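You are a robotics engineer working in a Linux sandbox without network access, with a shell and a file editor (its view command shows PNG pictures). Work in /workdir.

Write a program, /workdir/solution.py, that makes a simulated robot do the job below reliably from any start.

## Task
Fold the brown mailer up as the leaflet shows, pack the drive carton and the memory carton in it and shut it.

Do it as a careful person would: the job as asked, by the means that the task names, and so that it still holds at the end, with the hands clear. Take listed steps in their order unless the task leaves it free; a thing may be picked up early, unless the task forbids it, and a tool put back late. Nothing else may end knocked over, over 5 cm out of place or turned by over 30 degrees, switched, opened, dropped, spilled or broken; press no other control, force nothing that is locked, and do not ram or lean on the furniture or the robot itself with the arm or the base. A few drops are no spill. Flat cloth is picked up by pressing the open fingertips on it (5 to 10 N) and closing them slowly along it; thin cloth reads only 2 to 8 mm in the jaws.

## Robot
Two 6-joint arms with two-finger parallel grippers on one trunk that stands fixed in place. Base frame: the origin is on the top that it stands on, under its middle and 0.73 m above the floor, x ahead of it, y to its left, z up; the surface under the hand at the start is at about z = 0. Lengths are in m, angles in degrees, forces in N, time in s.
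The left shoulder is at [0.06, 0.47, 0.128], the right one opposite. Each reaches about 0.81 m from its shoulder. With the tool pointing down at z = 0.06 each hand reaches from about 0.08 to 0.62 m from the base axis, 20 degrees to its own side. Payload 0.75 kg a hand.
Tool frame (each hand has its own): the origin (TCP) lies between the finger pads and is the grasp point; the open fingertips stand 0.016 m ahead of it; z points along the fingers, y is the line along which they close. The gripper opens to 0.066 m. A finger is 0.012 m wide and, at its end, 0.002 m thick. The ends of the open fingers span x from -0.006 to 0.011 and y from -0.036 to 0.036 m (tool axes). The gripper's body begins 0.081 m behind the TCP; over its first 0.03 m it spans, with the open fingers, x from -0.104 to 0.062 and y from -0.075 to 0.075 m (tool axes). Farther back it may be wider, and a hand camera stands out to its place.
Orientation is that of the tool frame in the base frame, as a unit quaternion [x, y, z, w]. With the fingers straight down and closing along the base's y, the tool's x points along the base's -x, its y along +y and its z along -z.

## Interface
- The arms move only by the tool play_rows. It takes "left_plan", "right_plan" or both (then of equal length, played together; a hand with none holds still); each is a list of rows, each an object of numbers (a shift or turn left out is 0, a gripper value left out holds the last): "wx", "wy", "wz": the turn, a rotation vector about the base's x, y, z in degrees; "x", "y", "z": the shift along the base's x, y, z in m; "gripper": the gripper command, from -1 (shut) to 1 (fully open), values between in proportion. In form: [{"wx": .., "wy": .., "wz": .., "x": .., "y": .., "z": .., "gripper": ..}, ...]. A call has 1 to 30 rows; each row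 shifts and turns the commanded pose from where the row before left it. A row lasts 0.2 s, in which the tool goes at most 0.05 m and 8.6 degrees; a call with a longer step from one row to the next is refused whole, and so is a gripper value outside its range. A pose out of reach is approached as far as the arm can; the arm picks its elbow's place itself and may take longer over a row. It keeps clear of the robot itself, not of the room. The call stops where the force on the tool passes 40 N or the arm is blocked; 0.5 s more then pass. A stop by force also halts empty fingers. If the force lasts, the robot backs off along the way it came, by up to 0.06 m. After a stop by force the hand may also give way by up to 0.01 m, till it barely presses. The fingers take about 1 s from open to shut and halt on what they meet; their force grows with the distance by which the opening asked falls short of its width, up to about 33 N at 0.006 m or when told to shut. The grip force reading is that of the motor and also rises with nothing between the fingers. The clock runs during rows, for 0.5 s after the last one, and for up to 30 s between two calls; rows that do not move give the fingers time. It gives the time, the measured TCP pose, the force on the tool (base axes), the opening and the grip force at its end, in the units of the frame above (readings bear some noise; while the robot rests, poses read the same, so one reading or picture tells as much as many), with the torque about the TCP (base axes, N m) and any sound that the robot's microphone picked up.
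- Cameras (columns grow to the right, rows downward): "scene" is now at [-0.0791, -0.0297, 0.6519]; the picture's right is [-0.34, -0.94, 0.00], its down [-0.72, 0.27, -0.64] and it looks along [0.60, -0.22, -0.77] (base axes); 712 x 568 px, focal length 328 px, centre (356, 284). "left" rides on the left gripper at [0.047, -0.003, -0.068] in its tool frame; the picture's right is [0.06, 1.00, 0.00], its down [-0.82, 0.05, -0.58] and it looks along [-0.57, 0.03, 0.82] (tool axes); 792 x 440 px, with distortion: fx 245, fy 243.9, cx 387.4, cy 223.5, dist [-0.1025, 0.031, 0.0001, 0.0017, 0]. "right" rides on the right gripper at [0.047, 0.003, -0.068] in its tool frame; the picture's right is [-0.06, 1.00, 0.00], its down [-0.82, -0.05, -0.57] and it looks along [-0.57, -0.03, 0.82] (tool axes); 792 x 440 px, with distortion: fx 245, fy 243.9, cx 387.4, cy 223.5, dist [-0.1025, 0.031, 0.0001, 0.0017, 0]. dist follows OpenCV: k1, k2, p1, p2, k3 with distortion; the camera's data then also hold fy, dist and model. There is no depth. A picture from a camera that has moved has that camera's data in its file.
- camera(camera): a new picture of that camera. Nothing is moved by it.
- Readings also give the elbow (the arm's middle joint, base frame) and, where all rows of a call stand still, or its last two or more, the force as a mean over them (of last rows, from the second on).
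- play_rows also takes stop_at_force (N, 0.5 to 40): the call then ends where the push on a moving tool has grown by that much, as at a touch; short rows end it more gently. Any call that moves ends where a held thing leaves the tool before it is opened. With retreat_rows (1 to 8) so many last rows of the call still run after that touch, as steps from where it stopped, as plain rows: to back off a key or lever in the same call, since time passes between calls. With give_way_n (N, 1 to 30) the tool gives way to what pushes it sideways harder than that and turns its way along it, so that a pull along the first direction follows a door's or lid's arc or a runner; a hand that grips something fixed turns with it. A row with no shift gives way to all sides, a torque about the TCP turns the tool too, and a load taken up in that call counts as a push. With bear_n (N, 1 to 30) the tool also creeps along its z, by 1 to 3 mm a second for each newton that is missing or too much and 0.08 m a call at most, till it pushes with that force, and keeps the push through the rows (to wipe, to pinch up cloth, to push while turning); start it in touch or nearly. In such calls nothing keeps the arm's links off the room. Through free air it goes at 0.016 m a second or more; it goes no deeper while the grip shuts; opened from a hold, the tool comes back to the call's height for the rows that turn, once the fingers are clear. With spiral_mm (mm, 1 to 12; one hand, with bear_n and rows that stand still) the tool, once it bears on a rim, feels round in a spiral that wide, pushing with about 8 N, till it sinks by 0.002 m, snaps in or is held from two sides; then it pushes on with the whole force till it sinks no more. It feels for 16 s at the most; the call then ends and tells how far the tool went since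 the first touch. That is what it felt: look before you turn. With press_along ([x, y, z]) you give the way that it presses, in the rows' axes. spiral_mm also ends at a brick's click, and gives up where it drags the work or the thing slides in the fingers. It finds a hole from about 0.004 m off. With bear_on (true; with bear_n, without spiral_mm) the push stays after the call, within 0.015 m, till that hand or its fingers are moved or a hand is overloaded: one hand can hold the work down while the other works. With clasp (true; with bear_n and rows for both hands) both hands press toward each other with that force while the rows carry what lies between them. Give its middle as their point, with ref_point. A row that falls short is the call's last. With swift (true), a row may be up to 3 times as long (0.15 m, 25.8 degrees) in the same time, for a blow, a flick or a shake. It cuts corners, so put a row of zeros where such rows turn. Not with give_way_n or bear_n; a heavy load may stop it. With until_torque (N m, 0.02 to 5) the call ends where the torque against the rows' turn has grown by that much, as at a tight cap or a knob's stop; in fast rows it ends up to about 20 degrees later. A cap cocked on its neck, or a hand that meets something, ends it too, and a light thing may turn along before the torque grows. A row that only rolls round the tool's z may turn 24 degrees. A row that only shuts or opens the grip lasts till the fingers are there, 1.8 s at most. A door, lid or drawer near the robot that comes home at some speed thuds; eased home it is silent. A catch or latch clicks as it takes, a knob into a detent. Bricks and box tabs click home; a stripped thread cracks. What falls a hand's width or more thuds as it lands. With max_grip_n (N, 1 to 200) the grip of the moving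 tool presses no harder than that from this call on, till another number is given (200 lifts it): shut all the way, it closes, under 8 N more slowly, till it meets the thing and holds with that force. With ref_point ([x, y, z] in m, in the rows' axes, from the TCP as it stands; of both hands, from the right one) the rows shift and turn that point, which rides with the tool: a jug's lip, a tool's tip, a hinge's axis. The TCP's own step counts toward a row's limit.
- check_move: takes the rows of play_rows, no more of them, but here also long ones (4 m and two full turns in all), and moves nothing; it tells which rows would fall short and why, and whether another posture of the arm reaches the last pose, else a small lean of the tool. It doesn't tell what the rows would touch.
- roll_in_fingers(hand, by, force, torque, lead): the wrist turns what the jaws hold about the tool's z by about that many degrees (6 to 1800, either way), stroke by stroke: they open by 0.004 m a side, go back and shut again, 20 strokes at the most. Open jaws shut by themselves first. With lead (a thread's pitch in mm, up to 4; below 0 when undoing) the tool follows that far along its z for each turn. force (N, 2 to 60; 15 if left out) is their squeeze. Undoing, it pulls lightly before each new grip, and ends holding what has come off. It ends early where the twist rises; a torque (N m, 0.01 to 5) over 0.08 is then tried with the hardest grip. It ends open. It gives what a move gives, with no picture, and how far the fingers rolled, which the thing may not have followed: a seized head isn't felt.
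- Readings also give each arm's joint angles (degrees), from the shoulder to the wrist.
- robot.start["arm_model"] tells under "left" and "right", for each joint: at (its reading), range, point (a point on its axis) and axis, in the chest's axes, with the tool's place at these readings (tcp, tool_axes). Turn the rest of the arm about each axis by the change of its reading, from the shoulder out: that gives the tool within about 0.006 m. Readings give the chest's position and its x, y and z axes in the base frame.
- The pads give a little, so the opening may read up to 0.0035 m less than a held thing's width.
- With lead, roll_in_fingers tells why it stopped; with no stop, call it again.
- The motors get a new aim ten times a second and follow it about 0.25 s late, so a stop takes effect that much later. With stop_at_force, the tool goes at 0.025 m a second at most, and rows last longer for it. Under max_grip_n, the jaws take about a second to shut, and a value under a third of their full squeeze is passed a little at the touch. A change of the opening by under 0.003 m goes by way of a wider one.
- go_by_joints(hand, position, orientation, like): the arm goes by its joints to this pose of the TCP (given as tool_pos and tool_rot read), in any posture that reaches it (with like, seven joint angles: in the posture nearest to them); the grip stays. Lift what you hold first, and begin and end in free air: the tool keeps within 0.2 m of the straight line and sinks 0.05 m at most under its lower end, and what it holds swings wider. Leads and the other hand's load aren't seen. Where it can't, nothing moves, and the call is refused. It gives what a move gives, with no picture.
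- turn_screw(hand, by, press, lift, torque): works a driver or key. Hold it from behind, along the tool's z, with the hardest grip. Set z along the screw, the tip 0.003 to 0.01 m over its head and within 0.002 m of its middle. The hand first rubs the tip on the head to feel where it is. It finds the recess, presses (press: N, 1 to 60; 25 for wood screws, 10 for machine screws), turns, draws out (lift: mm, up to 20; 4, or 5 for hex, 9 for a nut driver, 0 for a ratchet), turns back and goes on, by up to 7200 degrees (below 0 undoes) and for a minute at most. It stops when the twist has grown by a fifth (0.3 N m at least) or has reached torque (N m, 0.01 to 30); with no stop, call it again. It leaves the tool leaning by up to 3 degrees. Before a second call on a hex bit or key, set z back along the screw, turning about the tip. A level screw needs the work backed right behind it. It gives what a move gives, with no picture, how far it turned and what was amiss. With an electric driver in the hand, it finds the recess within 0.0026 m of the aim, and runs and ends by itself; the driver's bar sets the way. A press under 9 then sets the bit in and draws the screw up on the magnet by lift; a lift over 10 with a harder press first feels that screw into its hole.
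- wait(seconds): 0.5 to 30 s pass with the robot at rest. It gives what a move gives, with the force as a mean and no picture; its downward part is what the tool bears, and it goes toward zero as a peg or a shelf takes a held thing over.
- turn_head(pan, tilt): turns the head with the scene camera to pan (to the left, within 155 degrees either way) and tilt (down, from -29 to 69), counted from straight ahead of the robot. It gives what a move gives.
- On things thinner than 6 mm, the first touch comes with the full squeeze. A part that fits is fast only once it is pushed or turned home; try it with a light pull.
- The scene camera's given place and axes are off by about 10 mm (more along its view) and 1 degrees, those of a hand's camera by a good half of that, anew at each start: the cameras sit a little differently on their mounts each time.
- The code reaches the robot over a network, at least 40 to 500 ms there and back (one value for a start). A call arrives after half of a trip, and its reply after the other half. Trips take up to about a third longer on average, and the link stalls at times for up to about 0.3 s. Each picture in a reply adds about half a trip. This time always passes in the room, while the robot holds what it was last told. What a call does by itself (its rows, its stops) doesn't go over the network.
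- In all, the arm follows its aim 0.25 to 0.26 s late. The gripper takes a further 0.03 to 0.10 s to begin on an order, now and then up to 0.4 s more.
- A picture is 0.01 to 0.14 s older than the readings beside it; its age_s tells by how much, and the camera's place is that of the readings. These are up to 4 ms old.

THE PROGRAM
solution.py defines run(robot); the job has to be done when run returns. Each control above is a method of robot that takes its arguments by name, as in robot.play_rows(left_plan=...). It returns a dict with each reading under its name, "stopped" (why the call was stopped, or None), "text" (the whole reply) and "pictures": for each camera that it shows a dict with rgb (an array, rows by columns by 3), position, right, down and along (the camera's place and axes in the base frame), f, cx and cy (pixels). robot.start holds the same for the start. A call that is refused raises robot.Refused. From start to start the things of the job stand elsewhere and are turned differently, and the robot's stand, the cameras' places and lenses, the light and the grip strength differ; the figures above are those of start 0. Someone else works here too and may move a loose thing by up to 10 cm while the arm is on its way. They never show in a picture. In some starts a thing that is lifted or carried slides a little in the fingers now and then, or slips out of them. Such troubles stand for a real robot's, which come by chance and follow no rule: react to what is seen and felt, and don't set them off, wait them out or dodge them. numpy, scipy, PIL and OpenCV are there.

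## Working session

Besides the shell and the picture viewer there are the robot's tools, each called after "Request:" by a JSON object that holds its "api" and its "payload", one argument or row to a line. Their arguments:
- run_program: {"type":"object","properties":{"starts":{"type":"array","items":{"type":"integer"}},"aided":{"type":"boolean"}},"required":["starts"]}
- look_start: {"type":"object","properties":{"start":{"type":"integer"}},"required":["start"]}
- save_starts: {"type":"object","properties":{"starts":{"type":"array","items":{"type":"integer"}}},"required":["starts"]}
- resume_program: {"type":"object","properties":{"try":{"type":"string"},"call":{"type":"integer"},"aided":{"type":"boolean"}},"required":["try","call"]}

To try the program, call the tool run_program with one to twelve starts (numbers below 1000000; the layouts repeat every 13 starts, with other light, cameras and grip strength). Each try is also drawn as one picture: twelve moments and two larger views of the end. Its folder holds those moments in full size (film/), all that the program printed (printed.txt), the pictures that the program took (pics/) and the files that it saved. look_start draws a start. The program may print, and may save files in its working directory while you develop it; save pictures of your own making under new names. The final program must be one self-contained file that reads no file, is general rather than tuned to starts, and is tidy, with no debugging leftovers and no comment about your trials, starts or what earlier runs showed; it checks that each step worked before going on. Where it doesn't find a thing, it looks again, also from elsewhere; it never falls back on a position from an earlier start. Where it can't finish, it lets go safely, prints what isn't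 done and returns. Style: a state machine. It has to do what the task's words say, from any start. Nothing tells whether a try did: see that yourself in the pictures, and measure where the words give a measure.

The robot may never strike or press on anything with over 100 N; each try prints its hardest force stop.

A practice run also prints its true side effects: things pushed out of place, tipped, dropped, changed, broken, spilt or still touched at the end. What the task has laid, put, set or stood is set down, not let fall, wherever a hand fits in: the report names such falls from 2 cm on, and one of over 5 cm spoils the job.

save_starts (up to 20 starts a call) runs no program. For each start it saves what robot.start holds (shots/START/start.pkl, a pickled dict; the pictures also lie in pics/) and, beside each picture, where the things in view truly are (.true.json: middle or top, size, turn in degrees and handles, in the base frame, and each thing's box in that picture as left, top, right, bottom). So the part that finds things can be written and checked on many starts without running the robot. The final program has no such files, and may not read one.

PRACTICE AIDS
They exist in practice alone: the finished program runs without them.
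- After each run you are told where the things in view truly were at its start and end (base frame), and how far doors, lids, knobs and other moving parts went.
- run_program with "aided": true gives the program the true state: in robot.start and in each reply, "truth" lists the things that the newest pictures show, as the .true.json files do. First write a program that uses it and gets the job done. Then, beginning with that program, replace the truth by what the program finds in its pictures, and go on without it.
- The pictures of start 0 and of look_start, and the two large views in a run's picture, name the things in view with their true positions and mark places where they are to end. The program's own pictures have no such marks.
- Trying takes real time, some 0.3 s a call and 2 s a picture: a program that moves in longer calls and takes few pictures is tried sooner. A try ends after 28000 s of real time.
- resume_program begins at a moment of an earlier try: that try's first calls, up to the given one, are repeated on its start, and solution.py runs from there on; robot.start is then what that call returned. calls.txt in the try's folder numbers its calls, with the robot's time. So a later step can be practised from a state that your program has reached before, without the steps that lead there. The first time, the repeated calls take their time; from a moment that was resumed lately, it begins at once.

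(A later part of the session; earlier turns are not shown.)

```bash
cd /workdir && cat src/job.py
```

```text
# ---------------------------------------------------------------- the job
# Places are in mm here. They are written for the left side of the box and mirrored for the right.

HAND = {1: "left", -1: "right"}
MIRROR = np.diag([1.0, -1, 1, 1])
Carton = namedtuple("Carton", "name hue length width height place")
CARTONS = (Carton("drive carton", 108, 104, 54, 18, 30), Carton("memory carton", 65, 88, 46, 17, -35))
PLACE = {"x": 6, "y": 6, "yaw": 2}                              # how far a mailer on the table may be off
HELD = {"x": 7, "y": 6, "yaw": 3, "tilt": 3, "lift": 1.5, "roll": 1, "front": 3, "back": 4, "lid": 1.5}
TIPPED = {**HELD, "x": 18, "tilt": 9, "lift": 3, "front": 9, "back": 9}


def placed(position, rotation, point=TIP):
    """The pose of a hand that has a point of its own at the position."""
    return pose(np.asarray(position, float) / 1000 - rotation @ point, rotation)


def mirrored(frame, side):
    return frame if side > 0 else MIRROR @ frame @ MIRROR


def fingertip(which, opening=OPEN):
    return TIP + [0, which * (opening / 2 + 0.001), 0]


def backed(tool, distance):
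    return tool @ pose((0, 0, -distance / 1000))


def spot(panel, angles, point):
    """Where a point of the flat blank gets to when the creases are folded."""
    return apply(folded(panel, angles), np.asarray(point, float) / 1000) * 1000


def apart(a, b):
    """How far, at the most, the corners of two box frames lie from each other."""
    corners = np.array([(0.06, 0.1, 0), (-0.06, -0.1, 0), (0.06, -0.1, 0)])
    return np.linalg.norm(apply(a, corners) - apply(b, corners), axis=1).max() * 1000


def require(condition, problem):
    if not condition:
        raise Failed(problem)


class Job:
    """A state machine: each state is a method that checks its own work and names the next state."""

    def __init__(self, robot):
        self.rig = Rig(robot)
        self.arms = self.rig.arms
        self.eyes = Eyes(self.rig)
        self.shape = {"x": 280, "y": 40, "yaw": 0}      # what is known of the mailer
        self.side = -1                                  # the side that is being built
        self.holder = None                              # the hand that holds the mailer
        self.clicks = Counter()
        self.packed = 0
        self.failures = Counter()

    def run(self, state="survey"):
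        while state != "done":
            state = self.step(state)

    def step(self, state):
        try:
            return getattr(self, state)()
        except Failed as failure:
            print(f"{state}: {failure}")
            return "done"

    # ------------------------------------------------------------ tools of the states

    @property
    def box(self):
        return box_of(self.shape)

    def at(self, side, position, rotation, point=TIP):
        return self.box @ mirrored(placed(position, rotation, point), side)

    def over(self, side, position, heading, dip, point=TIP):
        """Like at, but heading and dip count from the table, however the box is tipped."""
        tipped = (turn(Z, -self.shape["yaw"]) @ self.box)[:3, :3]
        return self.at(side, position, mirrored(pose(rotation=tipped), side)[:3, :3].T @ pointing(heading, dip), point)

    @staticmethod
    def parked(side):
        return mirrored(placed((270, 300, 190), pointing(-40, 80)), side)

    def park(self, *sides):
        self.rig.move({HAND[side]: self.parked(side) for side in sides}, speed=0.2)

    def doubts(self, shape):
        """How badly a shape goes with the table under it and with the hand that holds it."""
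        frames = frames_of(shape)
        heights = np.einsum("nj,nj->n", frames[PIECE_PANEL, 2, :3], PIECE_MIDDLE) + frames[PIECE_PANEL, 2, 3]
        misfits = [min(heights.min() - 0.0005, 0) / 0.003]
        if self.holder:
            grasp = self.grasp_of(shape)
            misfits += [*(apply(grasp, TIP) - apply(self.grasp, TIP)) / [0.005, 0.005, 0.004], *(grasp - self.grasp)[:3, 1] / 0.09]
        return np.array(misfits)

    def look(self, spread, expect=None, hands=(), scan=None):
        """Brings what is known of the mailer up to date; tells how far it lay from where it was thought to."""
        views = [self.eyes.view(name) for name in ("scene", *hands)]
        guess = {**self.shape, **(expect or {})}
        fits = [fit_shape(views, guess, spread, self.doubts)]
        if not self.holder and agreement(views, fits[0][0]) < 0.7:
            fits += [fit_shape(views, other, {**spread, **PLACE}, self.doubts) for other in hunt_shape(views[:1], guess, 120, 30)]
        shape = max(fits, key=lambda fit: fit[1])[0]
        for name, angles in (scan or {}).items():
            shape[name] = max(angles, key=lambda angle: evidence(views, {**shape, name: angle}, 2).sum()
                              - abs(angle - guess.get(name, 0)) / 5)
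        if scan:
            shape = fit_shape(views, shape, {**spread, **dict.fromkeys(scan, 3)}, self.doubts)[0]
        self.fit = agreement(views, shape)
        require(self.fit > 0.45, "the mailer is not seen")
        self.shape = shape
        return apart(box_of(guess), self.box)

    def approach(self, paths, spread=PLACE, **options):
        """Brings hands to their places by the mailer and makes sure that it still lies there."""
        self.rig.place(paths(), **{"tolerance": 0.003, **options})
        shifted = self.look(spread)
        require(shifted < 20, "the mailer has been moved")
        if shifted > 2:
            self.rig.place({hand: path[-1] if isinstance(path, list) else path for hand, path in paths().items()}, tolerance=0.003)

    def hold(self, side, panel):
        """Notes that a hand holds a panel."""
        self.holder, self.held_panel, self.sink = HAND[side], panel, 0
        self.grasp = self.grasp_of(self.shape)

    def grasp_of(self, shape):
        """The holder's pose on the panel that it holds."""
        return np.linalg.inv(box_of(shape) @ folded(self.held_panel, shape)) @ self.arms[self.holder].tool

    def carry(self, speed=0.1, sink=None, **goal):
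        """The holder leads the mailer into another posture, aiming so many mm (sink) into the table."""
        def panel(posture):
            return box_of(posture) @ folded(self.held_panel, posture)

        start = {name: self.shape.get(name, 0) for name in ("x", "y", "yaw", "tilt", "roll", "lift", "front")}
        start["lift"] -= max(self.sink, 0)
        self.sink = self.sink if sink is None else sink
        goal = {**start, "roll": 0, "lift": -self.sink, **goal}
        grasp = np.linalg.inv(panel(start)) @ self.arms[self.holder].goal
        path = [panel({name: start[name] + share * (goal[name] - start[name]) for name in start}) @ grasp
                for share in np.linspace(0, 1, 5)[1:]]
        self.rig.move({self.holder: path}, speed, free=False, hold=2)
        self.shape.update(goal, lift=max(goal["lift"], 0))

    def lean(self, force=15):
        """The holder presses the tipped mailer down, so that the table keeps it from sliding."""
        for _ in range(4):
            lack = force - self.arms[self.holder].force[2]
            if lack > 2 and self.sink < 22:
                self.carry(0.03, sink=self.sink + min(lack, 7))

    def tip(self, tilt, **goal):
        """Brings the mailer, lying on its back wall, to a tilt."""
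        for _ in range(4):
            self.carry(0.05, tilt=tilt, **goal)
            self.lean()
            self.look(TIPPED, {"back": tilt} if self.side < 0 else {})
            if abs(self.shape["tilt"] - tilt) < 3:
                return
        raise Failed("the mailer does not lie on its back wall")

    # ------------------------------------------------------------ states

    def survey(self):
        """Finds the blank, and from its pictures the errors of the cameras and the joints."""
        self.rig.move({HAND[side]: self.parked(side) for side in HAND}, speed=0.2, grip=dict.fromkeys(HANDS, OPEN))
        for pan, tilt in ((0, 60), (0, 50), (-20, 58), (20, 58)):
            self.rig.call("turn_head", pan=pan, tilt=tilt)
            scene = self.eyes.view("scene")
            blank = hunt_shape([scene], {"x": 280, "y": 40, "yaw": 0}, 180, 66)[0]
            scene.camera = self.eyes.register(scene, blank)
            if agreement([scene], blank) > 0.7:
                break
        else:
            raise Failed("the flat mailer is not found")
        views = [scene]
        for position, bearing in (((220, 230, 150), (-60, 50, -80)), ((320, 100, 100), (-10, 90, -70)),
                                  ((370, 230, 140), (-130, 55, -80)), ((360, 220, 140), (-90, 45, 30)),
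                                  ((170, 90, 150), (-80, 55, 40)), ((230, 210, 110), (-30, 50, 100))):
            self.rig.move({HAND[side]: mirrored(placed(position, pointing(*bearing)), side) for side in HAND}, speed=0.2, hold=1)
            views += [self.eyes.view(hand) for hand in HANDS]
        self.park(1, -1)
        self.shape = self.eyes.calibrate(views, blank)
        require(np.median([agreement([view], self.shape) for view in views]) > 0.6, "the pictures of the blank disagree")
        return "align"

    def align(self):
        """Slides the blank under two fingertips to where both arms work best."""
        goal = {"x": 255, "y": 65, "yaw": 15}

        def tips(shape, height):
            return {HAND[side]: box_of(shape) @ placed((0, side * 84, height), pointing(-side * 80 - 0.7 * shape["yaw"], 62))
                    for side in HAND}

        self.look(PLACE)
        for _ in range(6):
            off = {name: goal[name] - self.shape[name] for name in goal}
            if max(abs(off["x"]), abs(off["y"]), 2 * abs(off["yaw"])) < 13:
                return "lift_ear"
            self.approach(lambda: tips(self.shape, 25), grip=dict.fromkeys(HANDS, 0))
            beyond = {name: goal[name] + np.clip(0.3 * off[name], -6, 6) for name in goal}
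            self.rig.move(tips(self.shape, -2), speed=0.04)
            self.rig.move(tips(beyond, -2), speed=0.05, free=False)
            self.rig.move(tips(beyond, 25), speed=0.05, free=False)
            self.look({"x": 12, "y": 12, "yaw": 4}, goal)
        raise Failed("the blank does not slide")

    def lift_ear(self):
        """The right hand pins the blank; a left fingertip bears on the edge of the front ear and raises it."""
        ear, lower = ("front ear", 1), fingertip(1)
        pin, rod = pointing(90, 55, 90), pointing(-149, 66, -90)
        edge, outward = np.array([112.0, 137, 0]), np.array([*cos_sin(31), 0])
        self.rig.move({"right": self.at(1, (-40, -60, 60), pin), "left": self.at(1, (90, 170, 80), pointing(-120, 75, -45))},
                      grip={"left": OPEN, "right": 0})
        self.rig.move({"right": self.at(1, (-35, 40, 30), pin), "left": self.at(1, edge + 12 * outward + 50 * Z, rod, lower)})
        for _ in range(4):
            self.approach(lambda: {"right": self.at(1, (-33, 50, 20), pin), "left": self.at(1, edge + 10 * outward + 12 * Z, rod, lower)})
            radial = (apply(self.box, edge / 1000) - self.arms["left"].points[0]) * [1, 1, 0] @ self.box[:3, :3]
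            radial /= np.linalg.norm(radial)
            push = -24 * (outward - 0.6 * (outward @ radial) * radial)
            self.rig.move({"right": self.at(1, (-33, 45, -15), pin), "left": self.at(1, edge + 10 * outward - 8 * Z, rod, lower)}, speed=0.04)
            self.rig.move({"left": self.at(1, edge + push - 5 * Z, rod, lower)}, speed=0.04, free=False)
            self.rig.move({"left": [self.at(1, spot(ear, {ear: angle, "front": angle / 4}, edge) + push, rod, lower)
                                    for angle in (15, 30, 42)]}, speed=0.03, free=False)
            self.rig.move({"left": self.at(1, edge + 20 * outward + 35 * Z, rod, lower), "right": self.at(1, (-33, 45, 20), pin)},
                          speed=0.06, free=False)
            self.look({**PLACE, "front": 1}, {ear: 28}, hands=["left"], scan={ear: range(0, 50, 3)})
            if self.shape[ear] > 17:
                return "raise_front"
        raise Failed("the front ear does not come off the table")

    def raise_front(self):
        """The left hand slips a finger under the raised ear, grips it and creases the front wall by it."""
        ear, lower, pin = ("front ear", 1), fingertip(1), pointing(90, 55, 90)
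        grasp = placed((88, 105, HALF), pointing(-120, 0, -90))
        scoop = (folded(ear, {ear: 58}) @ grasp)[:3, :3]

        def by_ear(front):
            return self.box @ folded(ear, {ear: min(80, 58 + 0.4 * front), "front": front}) @ grasp

        self.rig.place({"left": [self.at(1, (112, 165, 30), scoop, lower), self.at(1, (105, 160, 6), scoop, lower)],
                        "right": self.at(1, (0, -15, 20), pin)}, tolerance=0.003)
        self.rig.move({"right": self.at(1, (0, -20, -15), pin)}, speed=0.05)
        self.rig.move({"left": [self.at(1, (98, 135, 5), scoop, lower), self.at(1, (87, 102, 8), scoop, lower)]}, speed=0.05)
        self.rig.move({"left": by_ear(0)}, speed=0.025, grip={"left": 0}, free=False, hold=4)
        require(self.arms["left"].opening > 0.001, "the front ear is not gripped")
        self.rig.move({"left": [by_ear(front) for front in (15, 30, 45, 60, 72, 85)]}, speed=0.06, free=False, hold=3)
        self.rig.move({"left": by_ear(55)}, speed=0.06, free=False)
        self.rig.move({}, grip={"left": 0.03}, hold=3)
        self.rig.move({"left": backed(by_ear(55), 70)}, speed=0.08, free=False)
        self.rig.move({"right": self.at(1, (0, -25, 40), pin)}, speed=0.06, free=False)
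        self.rig.move({"right": self.at(1, (-40, -190, 130), pointing(40, 70)), "left": self.at(1, (80, 130, 120), pointing(-90, 85))})
        self.look({**PLACE, "front": 6, ear: 6}, {"front": 44, ear: 46}, scan={"front": range(0, 70, 4)})
        require(self.shape["front"] > 25, "the front wall does not stay up")
        return "grip_front"

    def grip_front(self):
        """The left hand takes the front wall upright between its jaws; it holds the mailer by it from now on."""
        hand = pointing(-90, 63)
        astride = lambda: self.at(1, (86, 45, 18), hand)
        self.approach(lambda: {"left": [backed(astride(), 85), backed(astride(), 50)]}, grip={"left": OPEN})
        self.rig.move({"left": astride()}, speed=0.06)
        self.rig.move({"left": self.at(1, (57, 45, 16), hand)}, speed=0.025, grip={"left": 0}, free=False, hold=4)
        require(0.001 < self.arms["left"].opening < 0.004, "the front wall is not gripped")
        self.look({**PLACE, "front": 1}, {"front": 90})
        self.hold(1, "front")
        return "raise_back"

    def raise_back(self):
        """The right hand pins the back wall while the left tips the floor up and over against it."""
        pin = pointing(-30, 50, -30)
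        self.carry(x=360, y=60, yaw=4)
        self.look(HELD)
        flat = dict(self.shape)
        self.rig.place({"right": [self.at(-1, (-114, 130, 90), pin), self.at(-1, (-114, 80, 20), pin)]}, grip={"right": 0}, tolerance=0.003)
< truncated lines 285-320 >
...ands=[hand], scan={(name, side): range(0, 100, 4)})
            require(self.shape[name, side] > 62, f"the {hand} {name} does not stay folded")
        self.rig.move({hand: self.at(side, (40, 250, 120), pointing(-90, 70))})
        return "lay_back"

    def lay_back(self):
        """Tips the mailer onto its back wall, short of square: the ears then stand clear of the side wall's crease."""
        if self.side < 0:
            self.carry(tilt=45, front=70, sink=-8, x=390, y=60, yaw=3)
            self.carry(tilt=88, front=78, sink=-10, x=410)
            self.carry(0.05, sink=6)
            self.look(TIPPED, {"back": 88})
            require(self.shape["tilt"] > 70, "the mailer does not tip onto its back wall")
            self.lean()
            self.tip(80, front=78)
        else:
            self.carry(tilt=86, sink=4, x=399)
            self.look(HELD)
        return "raise_side"

    def raise_side(self):
        """A fingertip sweeps the side wall up against the ears."""
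        side = self.side
        hand = HAND[side]

        def behind(angle, reach):
            cos, sin = cos_sin(angle)
            return 37, 98 + reach * cos + 6 * sin, HALF + reach * sin - 6 * cos

        self.rig.place({hand: [self.over(side, (100, 220, 40), -100, 60), self.over(side, (100, 260, -30), -115, 60),
                               self.over(side, (35, 200, -25), -115, 60)]}, grip={hand: 0}, tolerance=0.004)
        for angle, reach, heading, dip in ((0, 100, -115, 60), (20, 100, -115, 60), (40, 100, -115, 60), (60, 95, -105, 50), (88, 85, -105, 50)):
            self.rig.move({hand: self.over(side, behind(angle, reach), heading, dip)}, speed=0.06, free=False)
        self.rig.move({hand: self.over(side, (35, 175, 70), -100, 55)})
        self.look({**HELD, ("outer", side): 6}, {("outer", side): 52, ("front ear", side): 87, ("back ear", side): 87},
                  scan={("outer", side): range(0, 90, 4)})
        require(self.shape["outer", side] > 30, f"the {hand} side wall does not stay up")
        self.tip(90, **({"front": 90} if side < 0 else {}))
        return "roll_inner"

    def span(self, outer, inner, x=-5, dip=22):
        """The pose and opening that put the working hand's fingertips at two (y, z) places in the box."""
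        gap = np.subtract(outer, inner)
        opening = (np.hypot(*gap) - 2) / 1000
        return self.over(self.side, (x, *inner), np.degrees(np.arctan2(gap[1], gap[0])), dip, fingertip(-1, opening)), opening

    def stroke(self, spans, exact=False, **options):
        hand = HAND[self.side]
        poses, openings = map(list, zip(*spans))
        if exact:
            self.rig.place({hand: poses}, grip={hand: openings}, **options)
        else:
            self.rig.move({hand: poses}, grip={hand: openings}, free=False, **options)

    def roll_inner(self):
        """One finger keeps the outer wall upright while the other rolls the inner wall over and down to its slots."""
        side = self.side
        hand, outer, top, inner = HAND[side], ("outer", side), ("top", side), ("inner", side)
        spread = {**HELD, outer: 3, top: 8, inner: 8}
        clicks = self.rig.clicks
        self.stroke([(self.over(side, position, heading, dip), 0.05) for position, heading, dip in (
            ((20, 190, 40), -95, 55), ((20, 200, 40), -70, 68), ((0, 200, 40), -35, 55))]
                    + [self.span((212, 26), (172, 58), dip=30)], exact=True, tolerance=0.003)
        self.stroke([self.span((174, 39), (135, 72), dip=27), self.span((139, 45), (102, 81))], speed=0.06)
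        self.look(spread, {outer: 89, top: 4, inner: 3, ("front ear", side): 90, ("back ear", side): 90})
        self.stroke([self.span((122, 48), (85, 84)), self.span((102, 50), (64, 85)), self.span((100, 46), (54, 72))], speed=0.04)
        self.look(spread, {top: 60, inner: 13})
        self.stroke([self.span((100, 38), (54, 56)), self.span((100, 25), (63, 35), -12, 26)], speed=0.04)
        self.look(spread, {top: 80, inner: 40})
        self.stroke([self.span((101, 12), (76, 12), -18, 28)], exact=True, speed=0.04, tolerance=0.002)
        self.stroke([self.span((101, 22), (84, 22), -18, 28), self.span((101, 32), (88.5, 32), -18, 28)], speed=0.015)
        self.look(spread, {outer: 90, top: 78, inner: 100})
        if self.rig.clicks < clicks + 2:
            self.seat_tabs()
        self.clicks[side] += self.rig.clicks - clicks
        self.shape.update({outer: 90, top: 80, inner: 100})
        return "hand_over" if side < 0 else "set_down"

    def seat_tabs(self):
        """Squeezes the double wall, then leans on it with a light grip: its foot swings over the slots."""
        hand = HAND[self.side]
        self.rig.move({}, grip={hand: 0}, hold=5)
        self.rig.move({}, grip={hand: 0}, hold=5, max_grip_n=10)
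        upright, pivot = self.arms[hand].tool, apply(self.box, (0, self.side * 0.094, 0.045))
        self.rig.move({hand: [turn(self.side * self.box[:3, 0], angle, pivot) @ upright for angle in (5, 10, 15, 19)]},
                      speed=0.02, hold=2, free=False)
        self.rig.move({hand: upright}, grip={hand: 0.02}, hold=3, free=False, max_grip_n=200)

    def hand_over(self):
        """The right hand takes the finished right wall, and stands the mailer up for its left side."""
        self.rig.place({"right": self.over(-1, (-10, 94.5, 14), 0, 30)}, grip={"right": 0.024}, speed=0.06)
        self.rig.move({}, grip={"right": 0}, hold=5)
        require(0.006 < self.arms["right"].opening < 0.012, "the right wall is not double")
        self.rig.move({}, grip={"left": 0.04}, hold=3)
        self.rig.move({"left": backed(self.arms["left"].goal, 80)}, speed=0.08)
        self.rig.move({"left": self.over(1, (90, 200, 110), -40, 55)}, grip={"left": 0})
        self.holder = None
        self.look(HELD)
        self.hold(-1, "floor")
        self.carry(tilt=0, sink=2, x=309, y=0, yaw=0)
        self.look(HELD)
        self.side = 1
        return "fold_ears"

    def set_down(self):
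        """Stands the folded box on the table and lets go of it."""
        self.rig.move({"left": backed(self.arms["left"].goal, 60)}, speed=0.08, grip={"left": 0.02})
        self.rig.move({"left": self.over(1, (60, 230, 100), -50, 55)}, grip={"left": 0})
        self.look(HELD)
        self.carry(tilt=0, sink=3, x=255, y=0, yaw=0)
        self.rig.move({}, grip={"right": 0.024}, hold=3)
        self.rig.move({"right": backed(self.arms["right"].goal, 80)}, speed=0.06)
        self.rig.move({"right": self.at(-1, (60, 200, 150), pointing(-60, 75))})
        self.holder = None
        self.look({"x": 10, "y": 8, "yaw": 3, "back": 2, "front": 1}, {"lift": 0, "roll": 0, "tilt": 0, "back": 85, "front": 84, "lid": 0})
        return "press_tabs"

    def press_tabs(self):
        """Presses down each side wall whose tabs have not been heard to click."""
        for side, hand in HAND.items():
            for x in (30, 15):
                if self.clicks[side] >= 2:
                    break
                clicks, finger = self.rig.clicks, pointing(-90, 80)
                self.approach(lambda: {hand: [self.at(side, (60, 170, 130), finger), self.at(side, (x, 93, 110), finger),
                                              self.at(side, (x, 93, 76), finger)]}, grip={hand: 0}, tolerance=0.0015)
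                self.rig.move({hand: self.at(side, (x, 93, 50), finger)}, speed=0.03, hold=2)
                self.rig.move({hand: [self.at(side, (x, 93, 100), finger), self.at(side, (60, 200, 150), finger)]}, speed=0.08, free=False)
                self.clicks[side] += self.rig.clicks - clicks
            require(self.clicks[side] >= 2, f"the tabs of the {hand} wall do not click")
        return "pack"

    def pack(self):
        """The right hand sets the next carton down in the box."""
        carton, down = CARTONS[self.packed], pointing(0, 90)
        self.park(1, -1)
        self.look({**PLACE, "back": 2})
        place = self.locate(carton, "scene")
        for height in (130, 60, 60, 60):
            self.rig.place({"right": place @ placed((15, 0, height), down)}, grip={"right": OPEN})
            before, place = place, self.locate(carton, "right")
            if height < 100 and apart(before, place) < 12:
                break
        self.rig.place({"right": place @ placed((15, 0, 30), down)})
        self.rig.move({"right": place @ placed((15, 0, 6), down)}, speed=0.06)
        self.rig.move({}, grip={"right": 0}, hold=5)
        gripped = lambda: abs(self.arms["right"].opening * 1000 + 2 - carton.width) < 4
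        require(gripped(), f"the {carton.name} is not gripped")
        inside = lambda x, z: self.at(1, (x, carton.place, z), down)
        self.rig.move({"right": [place @ placed((15, 0, 120), down), self.at(1, (40, -150, 125), pointing(25, 90))]})
        self.approach(lambda: {"right": [inside(30, 100), inside(15, 82)]}, tolerance=0.0015)
        require(gripped(), f"the {carton.name} has slipped out")
        self.rig.move({"right": inside(15, 40)}, speed=0.05)
        self.rig.place({"right": inside(13, 12)}, speed=0.05)
        self.rig.move({}, grip={"right": carton.width / 1000 + 0.006}, hold=4)
        self.rig.move({"right": [inside(15, 50), inside(30, 110)]}, speed=0.08)
        self.look(PLACE)
        self.rig.move({"right": self.at(-1, (40, 170, 150), pointing(-30, 80))})
        self.packed += 1
        return "pack" if self.packed < len(CARTONS) else "fold_wings"

    def locate(self, carton, camera):
        place = find_carton(self.eyes.view(camera), carton, 0.004)
        require(place is not None, f"the {carton.name} is not seen")
        return place @ turn(Z, 180 * (abs((yaw_of(place) - 30 + 180) % 360 - 180) > 90))

    def on_wing(self, side, wing, lid, back, reach=31):
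        cos, sin = cos_sin(10)
        grasp = placed((-197, 86.8 + reach, HALF), np.array([[sin, 0, cos], [cos, 0, -sin], [0, 1, 0]]))
        return self.box @ mirrored(folded(("wing", 1), {"back": back, "lid": lid, ("wing", 1): wing}) @ grasp, side)

    def fold_wings(self):
        """Each hand grips a wing of the lid and folds it; together they lead the wings into the box."""
        self.park(1, -1)
        self.look({**PLACE, "back": 2, "lid": 1})
        back = lambda: self.shape["back"] + self.shape["lid"]
        self.approach(lambda: {HAND[side]: [backed(self.on_wing(side, 0, 0, back(), 60), 110), backed(self.on_wing(side, 0, 0, back()), 45)]
                               for side in HAND}, grip=dict.fromkeys(HANDS, 0.04))
        self.rig.place({HAND[side]: self.on_wing(side, 0, 0, back()) for side in HAND}, speed=0.08, tolerance=0.003)
        self.rig.move({}, grip=dict.fromkeys(HANDS, 0), hold=5)
        require(min(arm.opening for arm in self.arms.values()) > 0.001, "the lid's wings are not gripped")
        self.shape.update(x=232, y=0, yaw=0)
        for rows, speed in ((((0, 0, back()), (25, 0, 84), (50, 0, 84), (72, 0, 84), (94, 0, 84)), 0.08),
                            (((94, 20, 88), (93, 35, 88), (91, 55, 88)), 0.06)):
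            self.rig.move({HAND[side]: [self.on_wing(side, *row) for row in rows] for side in HAND}, speed, free=False, hold=1)
        self.look({**PLACE, "back": 1, "lid": 4}, {"back": 87, "lid": 57, ("wing", 1): 88, ("wing", -1): 88})
        require(self.shape["lid"] > 48, "the wings do not go into the box")
        return "fold_flap"

    def leave_wing(self, side):
        hand = HAND[side]
        self.rig.move({}, grip={hand: 0.036}, hold=3)
        behind = backed(self.arms[hand].goal, 38)
        self.rig.move({hand: behind}, speed=0.06, free=False)
        self.rig.move({hand: pose(side * 0.07 * self.box[:3, 1]) @ behind})

    def on_lid(self, lid, gap):
        return self.at(-1, spot("lid", {"back": 87, "lid": lid}, (-167, 0, -gap)), pointing(-70, 55))

    def fold_flap(self):
        """The left hand creases the tuck flap, while the right keeps the lid half shut."""
        cos, sin = cos_sin(15)
        grasp = placed((-274, 69, HALF), np.array([[cos, 0, -sin], [-sin, 0, -cos], [0, 1, 0]]))

        def on_flap(flap, lid):
            return self.box @ folded("flap", {"back": 87, "lid": lid, "flap": flap}) @ grasp

        lid = self.shape["lid"] + self.shape["back"] - 87
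        self.leave_wing(1)
        self.rig.place({"left": [self.at(1, (70, 190, 160), pointing(-130, 30)), backed(on_flap(0, lid), 80), backed(on_flap(0, lid), 40)]},
                       grip={"left": 0.05}, tolerance=0.003)
        self.rig.place({"left": on_flap(0, lid)}, speed=0.08, tolerance=0.003)
        self.rig.move({}, grip={"left": 0}, hold=5)
        require(self.arms["left"].opening > 0.001, "the tuck flap is not gripped")
        self.leave_wing(-1)
        self.rig.place({"right": [self.at(-1, (60, 170, 190), pointing(-120, 55)), self.on_lid(lid, 70), self.on_lid(lid, 12)]}, grip={"right": 0})
        self.rig.place({"right": self.on_lid(53, 1)}, speed=0.04)
        self.rig.move({"left": [on_flap(flap, 53) for flap in (20, 40, 60, 75, 88)]}, speed=0.08, free=False, hold=1)
        self.rig.move({"left": [on_flap(flap, 53) for flap in (65, 48)]}, speed=0.08, free=False)
        self.rig.move({}, grip={"left": 0.04}, hold=3)
        self.rig.move({"left": backed(on_flap(48, 53), 45)}, speed=0.08)
        self.look({**PLACE, "lid": 3, "flap": 6}, {"lid": 52, "flap": 43})
        require(self.shape["flap"] > 25, "the tuck flap does not stay creased")
        return "shut_lid"

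    def shut_lid(self):
        """A left fingertip steers the flap in behind the front wall as the right lowers the lid."""
        finger, press = pointing(-130, 42), pointing(-100, 40)

        def by_flap(flap, lid, reach, gap=2.5):
            return self.at(1, spot("flap", {"back": 87, "lid": lid, "flap": flap}, (-236.3 - reach, 0, -gap)), finger)

        self.rig.place({"left": [self.at(1, (70, 110, 190), pointing(-110, 30)), by_flap(45, 53, 46, 40), by_flap(45, 53, 46, 14)]},
                       grip={"left": 0}, tolerance=0.003)
        self.rig.place({"left": [by_flap(flap, 53, 47) for flap in (45, 65, 85, 106)]}, speed=0.06, tolerance=0.003)
        self.look({**PLACE, "lid": 3, "flap": 4}, {"lid": 55, "flap": 97})
        self.rig.place({"left": by_flap(108, 66, 44), "right": self.on_lid(66, 0)}, speed=0.03, tolerance=0.003)
        self.rig.move({"left": by_flap(100, 75, 28), "right": self.on_lid(76, -3)}, speed=0.03, free=False, hold=1)
        self.rig.place({"left": [by_flap(90, 73, 20, 15), self.at(1, (70, 60, 135), finger), self.at(1, (40, 60, 115), press)]}, tolerance=0.004)
        self.rig.move({"left": self.at(1, (42, 60, 58), press)}, speed=0.04, hold=3)
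        self.rig.move({"left": self.at(1, (42, 60, 100), press), "right": self.at(-1, (-25, 0, 110), pointing(-70, 55))}, speed=0.05, free=False)
        self.park(1, -1)
        self.look({**PLACE, "lid": 5}, {"lid": 93, "flap": 84})
        require(self.shape["lid"] > 85, "the lid does not stay shut")
        return "done"
```

```bash
cd /workdir && sed -n 278,325p src/job.py; cat src/blank.py; cat src/dev.py; cat dev/x.sh dev/lg.sh dev/m.py
```

```text
    def raise_back(self):
        """The right hand pins the back wall while the left tips the floor up and over against it."""
        pin = pointing(-30, 50, -30)
        self.carry(x=360, y=60, yaw=4)
        self.look(HELD)
        flat = dict(self.shape)
        self.rig.place({"right": [self.at(-1, (-114, 130, 90), pin), self.at(-1, (-114, 80, 20), pin)]}, grip={"right": 0}, tolerance=0.003)
        self.rig.move({"right": self.at(-1, (-112, 82, -12), pin)}, speed=0.04)
        self.carry(tilt=50, front=50)
        self.carry(tilt=95, front=30, sink=8)
        self.lean()
        self.rig.move({"right": [box_of(flat) @ mirrored(placed(position, pin), -1)
                                 for position in ((-118, 84, 10), (-170, 140, 20), (-150, 230, 90))]}, speed=0.08, free=False)
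        self.carry(tilt=120)
        self.carry(tilt=60, front=50, sink=0, x=375)
        self.carry(tilt=0, front=90)
        self.carry(x=299, yaw=0)
        self.look({**HELD, "back": 3}, {"back": 53}, scan={"back": range(0, 80, 2)})
        require(self.shape["back"] > 40, "the back wall does not stay up")
        return "fold_ears"

    def fold_ears(self):
        """The free hand pushes the two ears of its side far round, so that they stay about square."""
        side = self.side
        hand = HAND[side]
        for name, wall, way in (("back ear", "back", -1), ("front ear", "front", 1))[::side]:
            def tip(angle, reach=38):
                return spot((name, 1), {wall: self.shape[wall], (name, 1): angle}, (way * 96, 95 + reach, -3))

            def finger(angle):
                if way > 0:
                    return pointing(-90, 45, -90)
                return pointing(-100 - (self.shape["back"] > 70) * 25 * np.clip(angle / 90, 0, 1), 42, -90)

            for _ in range(3):
                if self.shape.get((name, side), 0) > 62:
                    break
                behind = tip(-25) + 14 * min(way, 0) * X
                self.rig.place({hand: [self.at(side, behind + (0, 45, 20), finger(0)), self.at(side, behind + 3 * Z, finger(0))]},
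                               tolerance=0.004, grip={hand: 0})
                self.rig.place({hand: [self.at(side, tip(angle), finger(angle)) for angle in (0, 30, 60, 90, 120, 155)]}, speed=0.08, tolerance=0.004)
                self.rig.move({hand: [self.at(side, tip(100), finger(100)), self.at(side, (way * 25, 170, 50), finger(0))]}, speed=0.1, free=False)
                self.look(HELD, {(name, side): 75}, hands=[hand], scan={(name, side): range(0, 100, 4)})
            require(self.shape[name, side] > 62, f"the {hand} {name} does not stay folded")
        self.rig.move({hand: self.at(side, (40, 250, 120), pointing(-90, 70))})
        return "lay_back"

    def lay_back(self):


# ---------------------------------------------------------------- the mailer
# Box frame: origin under the middle of the floor, x toward the front wall, y to the left.
# Its measures are in mm and degrees. A side is +1 (left) or -1 (right).

def panels():
    """Each panel of the flat blank: the panel it hangs on, its crease's axis and place, and its
    outline, which runs from one end of that crease round to the other."""
    def mirrored(half):
        return half + [(x, -y) for x, y in reversed(half)]

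    table = {
        "floor": (None, X, (0, 0), mirrored([(-59, 98), (59, 98)])),
        "front": ("floor", -Y, (59, 0), mirrored([(59, 95), (122, 95)])),
        "back": ("floor", Y, (-59, 0), mirrored([(-59, 95), (-122, 95)])),
        "lid": ("back", Y, (-122, 0), mirrored([(-122, 86.8), (-236.3, 86.8)])),
        "flap": ("lid", Y, (-236.3, 0), mirrored([(-236.3, 82), (-276, 82), (-289, 77), (-294, 64)])),
    }
    ear = [(61, 95), (61, 149), (105, 149), (120, 124), (120, 95)]
    wing = [(-123, 86.8), (-132, 111), (-147, 127), (-168, 141), (-212, 141), (-230, 86.8)]
    for side in (1, -1):
        for name, parent, crease, outline in (
                ("front ear", "front", 95, ear),
                ("back ear", "back", 95, [(-x, y) for x, y in ear]),
                ("wing", "lid", 86.8, wing),
                ("outer", "floor", 98, [(-59, 98), (-59, 161), (59, 161), (59, 98)]),
                ("top", ("outer", side), 161, [(-57, 161), (-57, 168), (57, 168), (57, 161)]),
                ("inner", ("top", side), 168, [(-56, 168), (-54, 231), (54, 231), (56, 168)])):
            table[name, side] = (parent, side * X, (0, side * crease), [(x, side * y) for x, y in outline])
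    return table


PANELS = panels()
CREASES = [name for name in PANELS if name != "floor"]
HALF = 1.5      # half the card's thickness


def folded(name, angles):
    """Carries a panel from the flat blank to where the creases' angles put it."""
    parent, axis, crease, _ = PANELS[name]
    own = turn(axis, angles.get(name, 0), np.array([*crease, HALF]) / 1000)
    return own if parent is None else folded(parent, angles) @ own


def box_of(shape):
    """The box frame of a shape: a dict with the creases' angles, the place (x, y, yaw) that the floor
    would have if it lay on the table, and how it is tipped (tilt, roll, lift) about its back crease."""
    crease = np.array([-59, 0, HALF]) / 1000
    return (on_table(shape["x"] / 1000, shape["y"] / 1000, shape["yaw"]) @ pose((0, 0, shape.get("lift", 0) / 1000))
            @ turn(X, shape.get("roll", 0), crease) @ turn(-Y, shape.get("tilt", 0), crease))


def frames_of(shape):
    """Where each panel of a shape is, in the base frame."""
    frames = {"floor": box_of(shape)}
    for name in CREASES:
        parent, axis, crease, _ = PANELS[name]
        frames[name] = frames[parent] @ turn(axis, shape.get(name, 0), np.array([*crease, HALF]) / 1000)
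    return np.array(list(frames.values()))


def pieces():
    """The blank's cut edges and creases in short pieces: panel, middle, direction, way out of the panel."""
    rows = []
    for index, (name, (_, _, _, outline)) in enumerate(PANELS.items()):
        corners = np.array(outline, float)
        children = [PANELS[child][3] for child in CREASES if PANELS[child][0] == name]
        for number, (a, b) in enumerate(zip(corners, np.roll(corners, -1, axis=0))):
            length = np.linalg.norm(b - a)
            along = (b - a) / length
            out = np.array([along[1], -along[0]])
            out *= np.sign(out @ (a - corners.mean(0)))
            own_crease = number == len(corners) - 1 and name != "floor"
            if length < 10 or any(abs((child[0] - a) @ out) + abs((child[-1] - a) @ out) < 1 for child in children):
                continue
            count = round(length / 11)
            rows += [(index, [*(a + (b - a) * (step + 0.5) / count), HALF], [*along, 0], [*out, 0], own_crease)
                     for step in range(count)]
    panel, middle, along, out, crease = map(np.array, zip(*rows))
    return panel, middle / 1000, along, out, crease


PIECE_PANEL, PIECE_MIDDLE, PIECE_ALONG, PIECE_OUT, PIECE_IS_CREASE = pieces()


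def edges_seen(shape, eye):
    """The pieces that an eye sees of a shape, and where each shows on its panel."""
    frames = frames_of(shape)
    eyes = np.einsum("pji,pj->pi", frames[:, :3, :3], eye - frames[:, :3, 3])
    sight = eyes[PIECE_PANEL] - PIECE_MIDDLE
    on_face = PIECE_IS_CREASE | ((sight * PIECE_OUT).sum(1) < 0)
    spots = PIECE_MIDDLE + np.outer(on_face * np.sign(sight[:, 2]), Z) * HALF / 1000
    points = np.einsum("nij,nj->ni", frames[PIECE_PANEL, :3, :3], spots) + frames[PIECE_PANEL, :3, 3]
    seen = np.ones(len(points), bool)
    for index, (frame, local_eye, panel) in enumerate(zip(frames, eyes, PANELS.values())):
        local = (points - frame[:3, 3]) @ frame[:3, :3]
        share = (HALF / 1000 - local[:, 2]) / (local_eye[2] - local[:, 2] + 1e-9)
        hit = (local + share[:, None] * (local_eye - local))[:, :2] * 1000
        corners = np.array(panel[3], float)
        sides = np.roll(corners, -1, axis=0) - corners
        inward = sides[:, 0] * (hit[:, None, 1] - corners[:, 1]) - sides[:, 1] * (hit[:, None, 0] - corners[:, 0])
        inside = (inward > 0).all(1) | (inward < 0).all(1)
        behind = (share * np.linalg.norm(local_eye - local, axis=1) > 0.003) & (share < 1)
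        seen &= ~(inside & behind & (PIECE_PANEL != index))
    return np.flatnonzero(seen), spots[seen]


# ---------------------------------------------------------------- DEV ONLY
import pickle, os, sys, glob, time, inspect, copy
np.set_printoptions(precision=1, suppress=True, linewidth=200)
LOG = open('log.txt', 'w'); DRY = 'dry' in os.getcwd(); VERBOSE = set()
def log(*a): LOG.write(" ".join(map(str, a)) + "\n"); LOG.flush()
NAMES = {'front wall': 'front', 'back wall': 'back', 'lid': 'lid', 'tuck flap': 'flap'}
for w, sd in (('left', -1), ('right', 1)):
    for a, b in (('inner wall', 'inner'), ('wall top', 'top'), ('outer wall', 'outer'), ('front ear', 'front ear'), ('back ear', 'back ear'), ('lid wing', 'wing')): NAMES[w + ' ' + a] = (b, sd)
def short(k): return {'front': 'F', 'back': 'B', 'lid': 'Lid', 'flap': 'Flap'}.get(k, k) if isinstance(k, str) else 'rl'[k[1] > 0] + '.' + {'inner': 'in', 'outer': 'S', 'front ear': 'fe', 'back ear': 'be', 'wing': 'w'}.get(k[0], k[0])
def true_shape(truth):
    d = {t['name']: t for t in truth}; s = {NAMES[n[13:]]: t['now'] for n, t in d.items() if n[13:] in NAMES}
    if 'brown mailer' in d:
        m = d['brown mailer']; yaw = m['yaw'] - 90; ax = [t['axis'] for n, t in d.items() if n[13:] in ('front wall', 'back wall', 'lid', 'tuck flap')]; s['roll'] = 0
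        if ax: a = np.array(ax[0]) * np.sign(ax[0][1]); yaw = np.degrees(np.arctan2(-a[0], a[1])); s['roll'] = np.degrees(np.arcsin(a[2]))
        s.update(x=0, y=0, lift=0, yaw=yaw, tilt=m['tilt']); o = (np.array(m['centre']) - apply(box_of(s), (0, 0, .0015))) * 1e3; s.update(x=o[0], y=o[1], lift=o[2])
    return s
def where():
    f = [x for x in inspect.stack(0) if x.frame.f_locals.get('self').__class__.__name__ == 'DevJob' and x.lineno < DEV_LINE and x.function not in ('look', 'approach', 'carry', 'stroke', 'lean', 'tip', 'park', 'step', 'run')]
    return '%s+%d' % (f[0].function, f[0].lineno - f[0].frame.f_code.co_firstlineno) if f else '?'
DEV_LINE = inspect.currentframe().f_lineno
class DevRig(Rig):
    n = 0; grips = {}; truth = []; depth = 0; job = None; clock = 0
    def call(self, name, **a):
        r = Rig.call(self, name, **a); self.n += 1; self.clock = r.get('clock', self.clock); self.grips = {h: r.get(h + '_grasp_force', self.grips.get(h, 0)) for h in HANDS}
        if name == 'camera' and r.get('truth'): self.truth = r['truth'] if a['camera'] == 'scene' else self.truth + r['truth']
        s = [l for l in r['text'].split('\n') if 'heard' in l or 'reach' in l]
        if r['stopped'] or s: log(self.n, '!!', where(), re.sub(r'\(the readings.*|; the commanded.*', '', r['stopped'] or ''), [l[:70] for l in s])
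        return r
    def move(self, paths, *a, **k):
        self.depth += 1
        try: r = Rig.move(self, paths, *a, **k)
        finally: self.depth -= 1
        if not self.depth: self.report({*paths, *(k.get('grip') or {})})
        return r
    def place(self, paths, *a, **k):
        self.depth += 1
        try: Rig.place(self, paths, *a, **k)
        finally: self.depth -= 1; self.report(paths)
    def report(self, hands):
        inv = np.linalg.inv(self.job.box); out = []
        for h in sorted({*hands, *([self.job.holder] if self.job.holder and self.job.state in VERBOSE else [])}):
            a = self.arms[h]; p = apply(inv @ a.tool, TIP) * 1e3; g = apply(inv @ a.goal, TIP) * 1e3; I = lambda v: str(np.round(v).astype(int))
            out += [h[0].upper() + I(p), 'e' + I(p - g), *(['r' + I(np.degrees(spin_of(a.tool[:3, :3] @ a.goal[:3, :3].T)) @ self.job.box[:3, :3])] if h == self.job.holder else []), 'F' + I(a.force @ self.job.box[:3, :3]), 'o%.1f' % (a.opening * 1e3) + ('/%.0f' % self.grips.get(h, 0) if .001 < a.opening < .012 else '')] + ([I(np.degrees(a.joints))] if DRY else [])
        log(self.n, 'mv', where(), *out)
        if self.job.state in VERBOSE and not DRY:
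            self.call('camera', camera='scene'); T = true_shape(self.truth); log(self.n, '   true', brief(T), *['%s=%.0f' % (short(k), T[k]) for k in CREASES if k in T and abs(T[k] - self.job.told.get(k, 0)) > 1.5]); self.job.told.update(T)
def brief(s): return '(%.0f %.0f y%.1f t%.0f l%.0f r%.0f)' % tuple(s.get(k, 0) for k in ('x', 'y', 'yaw', 'tilt', 'lift', 'roll'))
_Rig = Rig
class DevJob(Job):
    state = ''; gauge = np.eye(4)
    def __init__(self, robot):
        Job.__init__(self, robot); self.rig.__class__ = DevRig; self.rig.job = self; self.told = {}
    def step(self, state):
        self.state = state; log(self.rig.n, '==', state, 'clock %.0f' % self.rig.clock); self.save(); nxt = Job.step(self, state)
        if state == 'survey' and not DRY:
            T = true_shape(self.rig.truth); log('cal', *[np.degrees(a.offset) for a in self.arms.values()], brief(self.shape), brief(T))
            if 'x' in T: self.gauge = self.box @ np.linalg.inv(box_of({**T, 'lift': 0, 'tilt': 0, 'roll': 0}))
        if nxt in getattr(self, 'until', ()): self.state = nxt; self.save(); log(self.rig.n, '== until', nxt); return 'done'
        return nxt
    def look(self, spread, expect=None, hands=(), scan=None, **k):
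        if DRY:
            self.shape.update(expect or {}); self.fit = 1
            for n in scan or {}:
                if n not in (expect or {}): self.shape[n] = 23
            return 0
        guess = {**self.shape, **(expect or {})}
        seen = []; view = Eyes.view.__get__(self.eyes); self.eyes.view = lambda n: (seen.append(view(n)), seen[-1])[1]
        try: return Job.look(self, spread, expect, hands, scan, **k)
        finally:
            del self.eyes.view; T = true_shape(self.rig.truth); S = self.shape; out = []
            if 'x' in T: e = np.linalg.inv(self.gauge @ box_of(T)) @ self.box; out = ['err', (apply(e, (0, 0, .03)) * 1e3 - [0, 0, 30]).round().astype(int), np.degrees(spin_of(e[:3, :3])).round().astype(int)]
            log(self.rig.n, 'look', where(), 'fit %.2f' % self.fit, brief(S), *out, *['%s=%s/%.0f' % (short(k), '%.0f' % T[k] if k in T else '?', S.get(k, 0)) for k in CREASES if k in (scan or {}) or k in T and (abs(T[k] - self.told.get(k, 0)) > 2.5 or k in spread and abs(T[k] - S.get(k, 0)) > 4)])
            self.told.update(T); pickle.dump(dict(holder=self.holder and (self.held_panel, self.grasp, self.arms[self.holder].tool), cameras=[v.camera for v in seen], guess=guess, spread=spread, scan=scan, hands=hands, shape=S, true=T, gauge=self.gauge, errors=self.eyes.errors, mounts=self.eyes.mounts, offsets={h: a.offset for h, a in self.arms.items()}, joints={h: a.read_joints for h, a in self.arms.items()}, where=where()), open('look_%03d.pkl' % self.rig.n, 'wb'))
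    def save(self):
        d = lambda o, *no: {k: v for k, v in o.__dict__.items() if k not in no}
        pickle.dump((d(self, 'rig', 'arms', 'eyes', 'until'), d(self.rig, 'robot', 'arms', 'job'), {h: d(a) for h, a in self.arms.items()}, d(self.eyes, 'rig')), open('ck_%s.pkl' % self.rig.n, 'wb'))
    @classmethod
    def load(cls, robot, run, tag):
        def make(c, d): o = c.__new__(c); o.__dict__.update(d); return o
        j, r, arms, e = pickle.load(open(glob.glob('/workdir/runs/%s/ck_%s.pkl' % (run, tag))[0], 'rb'))
        self = make(cls, j); self.rig = make(DevRig, r); self.rig.robot = robot; self.rig.job = self; self.arms = self.rig.arms = {h: make(Arm, a) for h, a in arms.items()}; self.eyes = make(Eyes, e); self.eyes.rig = self.rig
        return self
def go(robot, run=None, tag=None, until=(), verbose=()):
    if not DRY and robot.start.get('clock', 0) > 0:
        def off(f):
            j, r, arms, e = pickle.load(open(f, 'rb'))
            return abs(r.get('clock', 0) - robot.start['clock']) / 3 + sum(np.linalg.norm(arms[h]['reading'][:3, 3] - robot.start[h + '_tool_pos']) for h in HANDS) * 1e3
        f = min(sorted(glob.glob('/workdir/runs/%s*/ck_*.pkl' % (run or '')), reverse=True), key=off); run, tag = f.split('/')[-2], f.split('_')[-1][:-4]; log('resumed', run, tag, 'off %.1f' % off(f))
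    VERBOSE.update(verbose); job = DevJob.load(robot, run, tag) if run else DevJob(robot); job.until = until
    try: job.run(job.state or 'survey')
    finally: log(job.rig.n, '== end clock %.0f' % job.rig.clock)
    return job
_print = print
def print(*a): log('PRINT', *a); _print(*a)
#!/bin/bash
# x.sh "args of go()"
cd /workdir; cat src/core.py src/blank.py src/see.py src/job.py src/dev.py > solution.py; printf '\n\ndef run(robot):\n    go(robot, %s)\n' "$1" >> solution.py; python3 -m py_compile solution.py
#!/bin/bash
# lg.sh [regex] [run prefix]
r=${2:-$(ls /workdir/runs | tail -1 | cut -c1-3)}
for d in /workdir/runs/${r}*; do echo "#### $(basename $d)"; grep -E "${1:-.}" $d/log.txt | sed -E 's/  */ /g; s/\[ /[/g'; grep -A22 Traceback $d/printed.txt | tail -8; done
#!/usr/bin/env python3
"""montage: m.py run cols scale names...  (name may end in :x0,y0,x1,y1)"""
import sys,glob
from PIL import Image,ImageDraw
run=sorted(glob.glob('/workdir/runs/*'))[-1] if sys.argv[1]=='-' else glob.glob('/workdir/runs/%03d_*'%int(sys.argv[1]))[0]
cols=int(sys.argv[2]); sc=float(sys.argv[3]); ims=[]
allf=sorted(glob.glob(run+'/pics/*.png'))
for a in sys.argv[4:]:
    n,_,box=a.partition(':')
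    if n[0] in 'slr' :
        cam={'s':'scene','l':'left','r':'right'}[n[0]]; fs=[f for f in allf if f.endswith(cam+'.png') and '/000_' not in f]
        if len(n)>1:
            if '~' in n: i,j=n[1:].split('~'); fs=fs[int(i) if i else None:int(j) if j else None]
            else: fs=[fs[int(n[1:])]]
    else: fs=glob.glob(run+'/pics/%03d_*.png'%int(n))
    for f in fs:
        im=Image.open(f).convert('RGB')
        if box: im=im.crop(tuple(map(int,box.split(','))))
        im=im.resize((int(im.width*sc),int(im.height*sc)),Image.LANCZOS); ImageDraw.Draw(im).text((3,3),f.split('/')[-1][:-4],fill=(255,255,0)); ims.append(im)
w=max(i.width for i in ims); h=max(i.height for i in ims)
W=Image.new('RGB',(w*min(cols,len(ims)),h*((len(ims)+cols-1)//cols)))
for j,im in enumerate(ims): W.paste(im,(w*(j%cols),h*(j//cols)))
W.save('/workdir/pics/a.png'); print(W.size)
```

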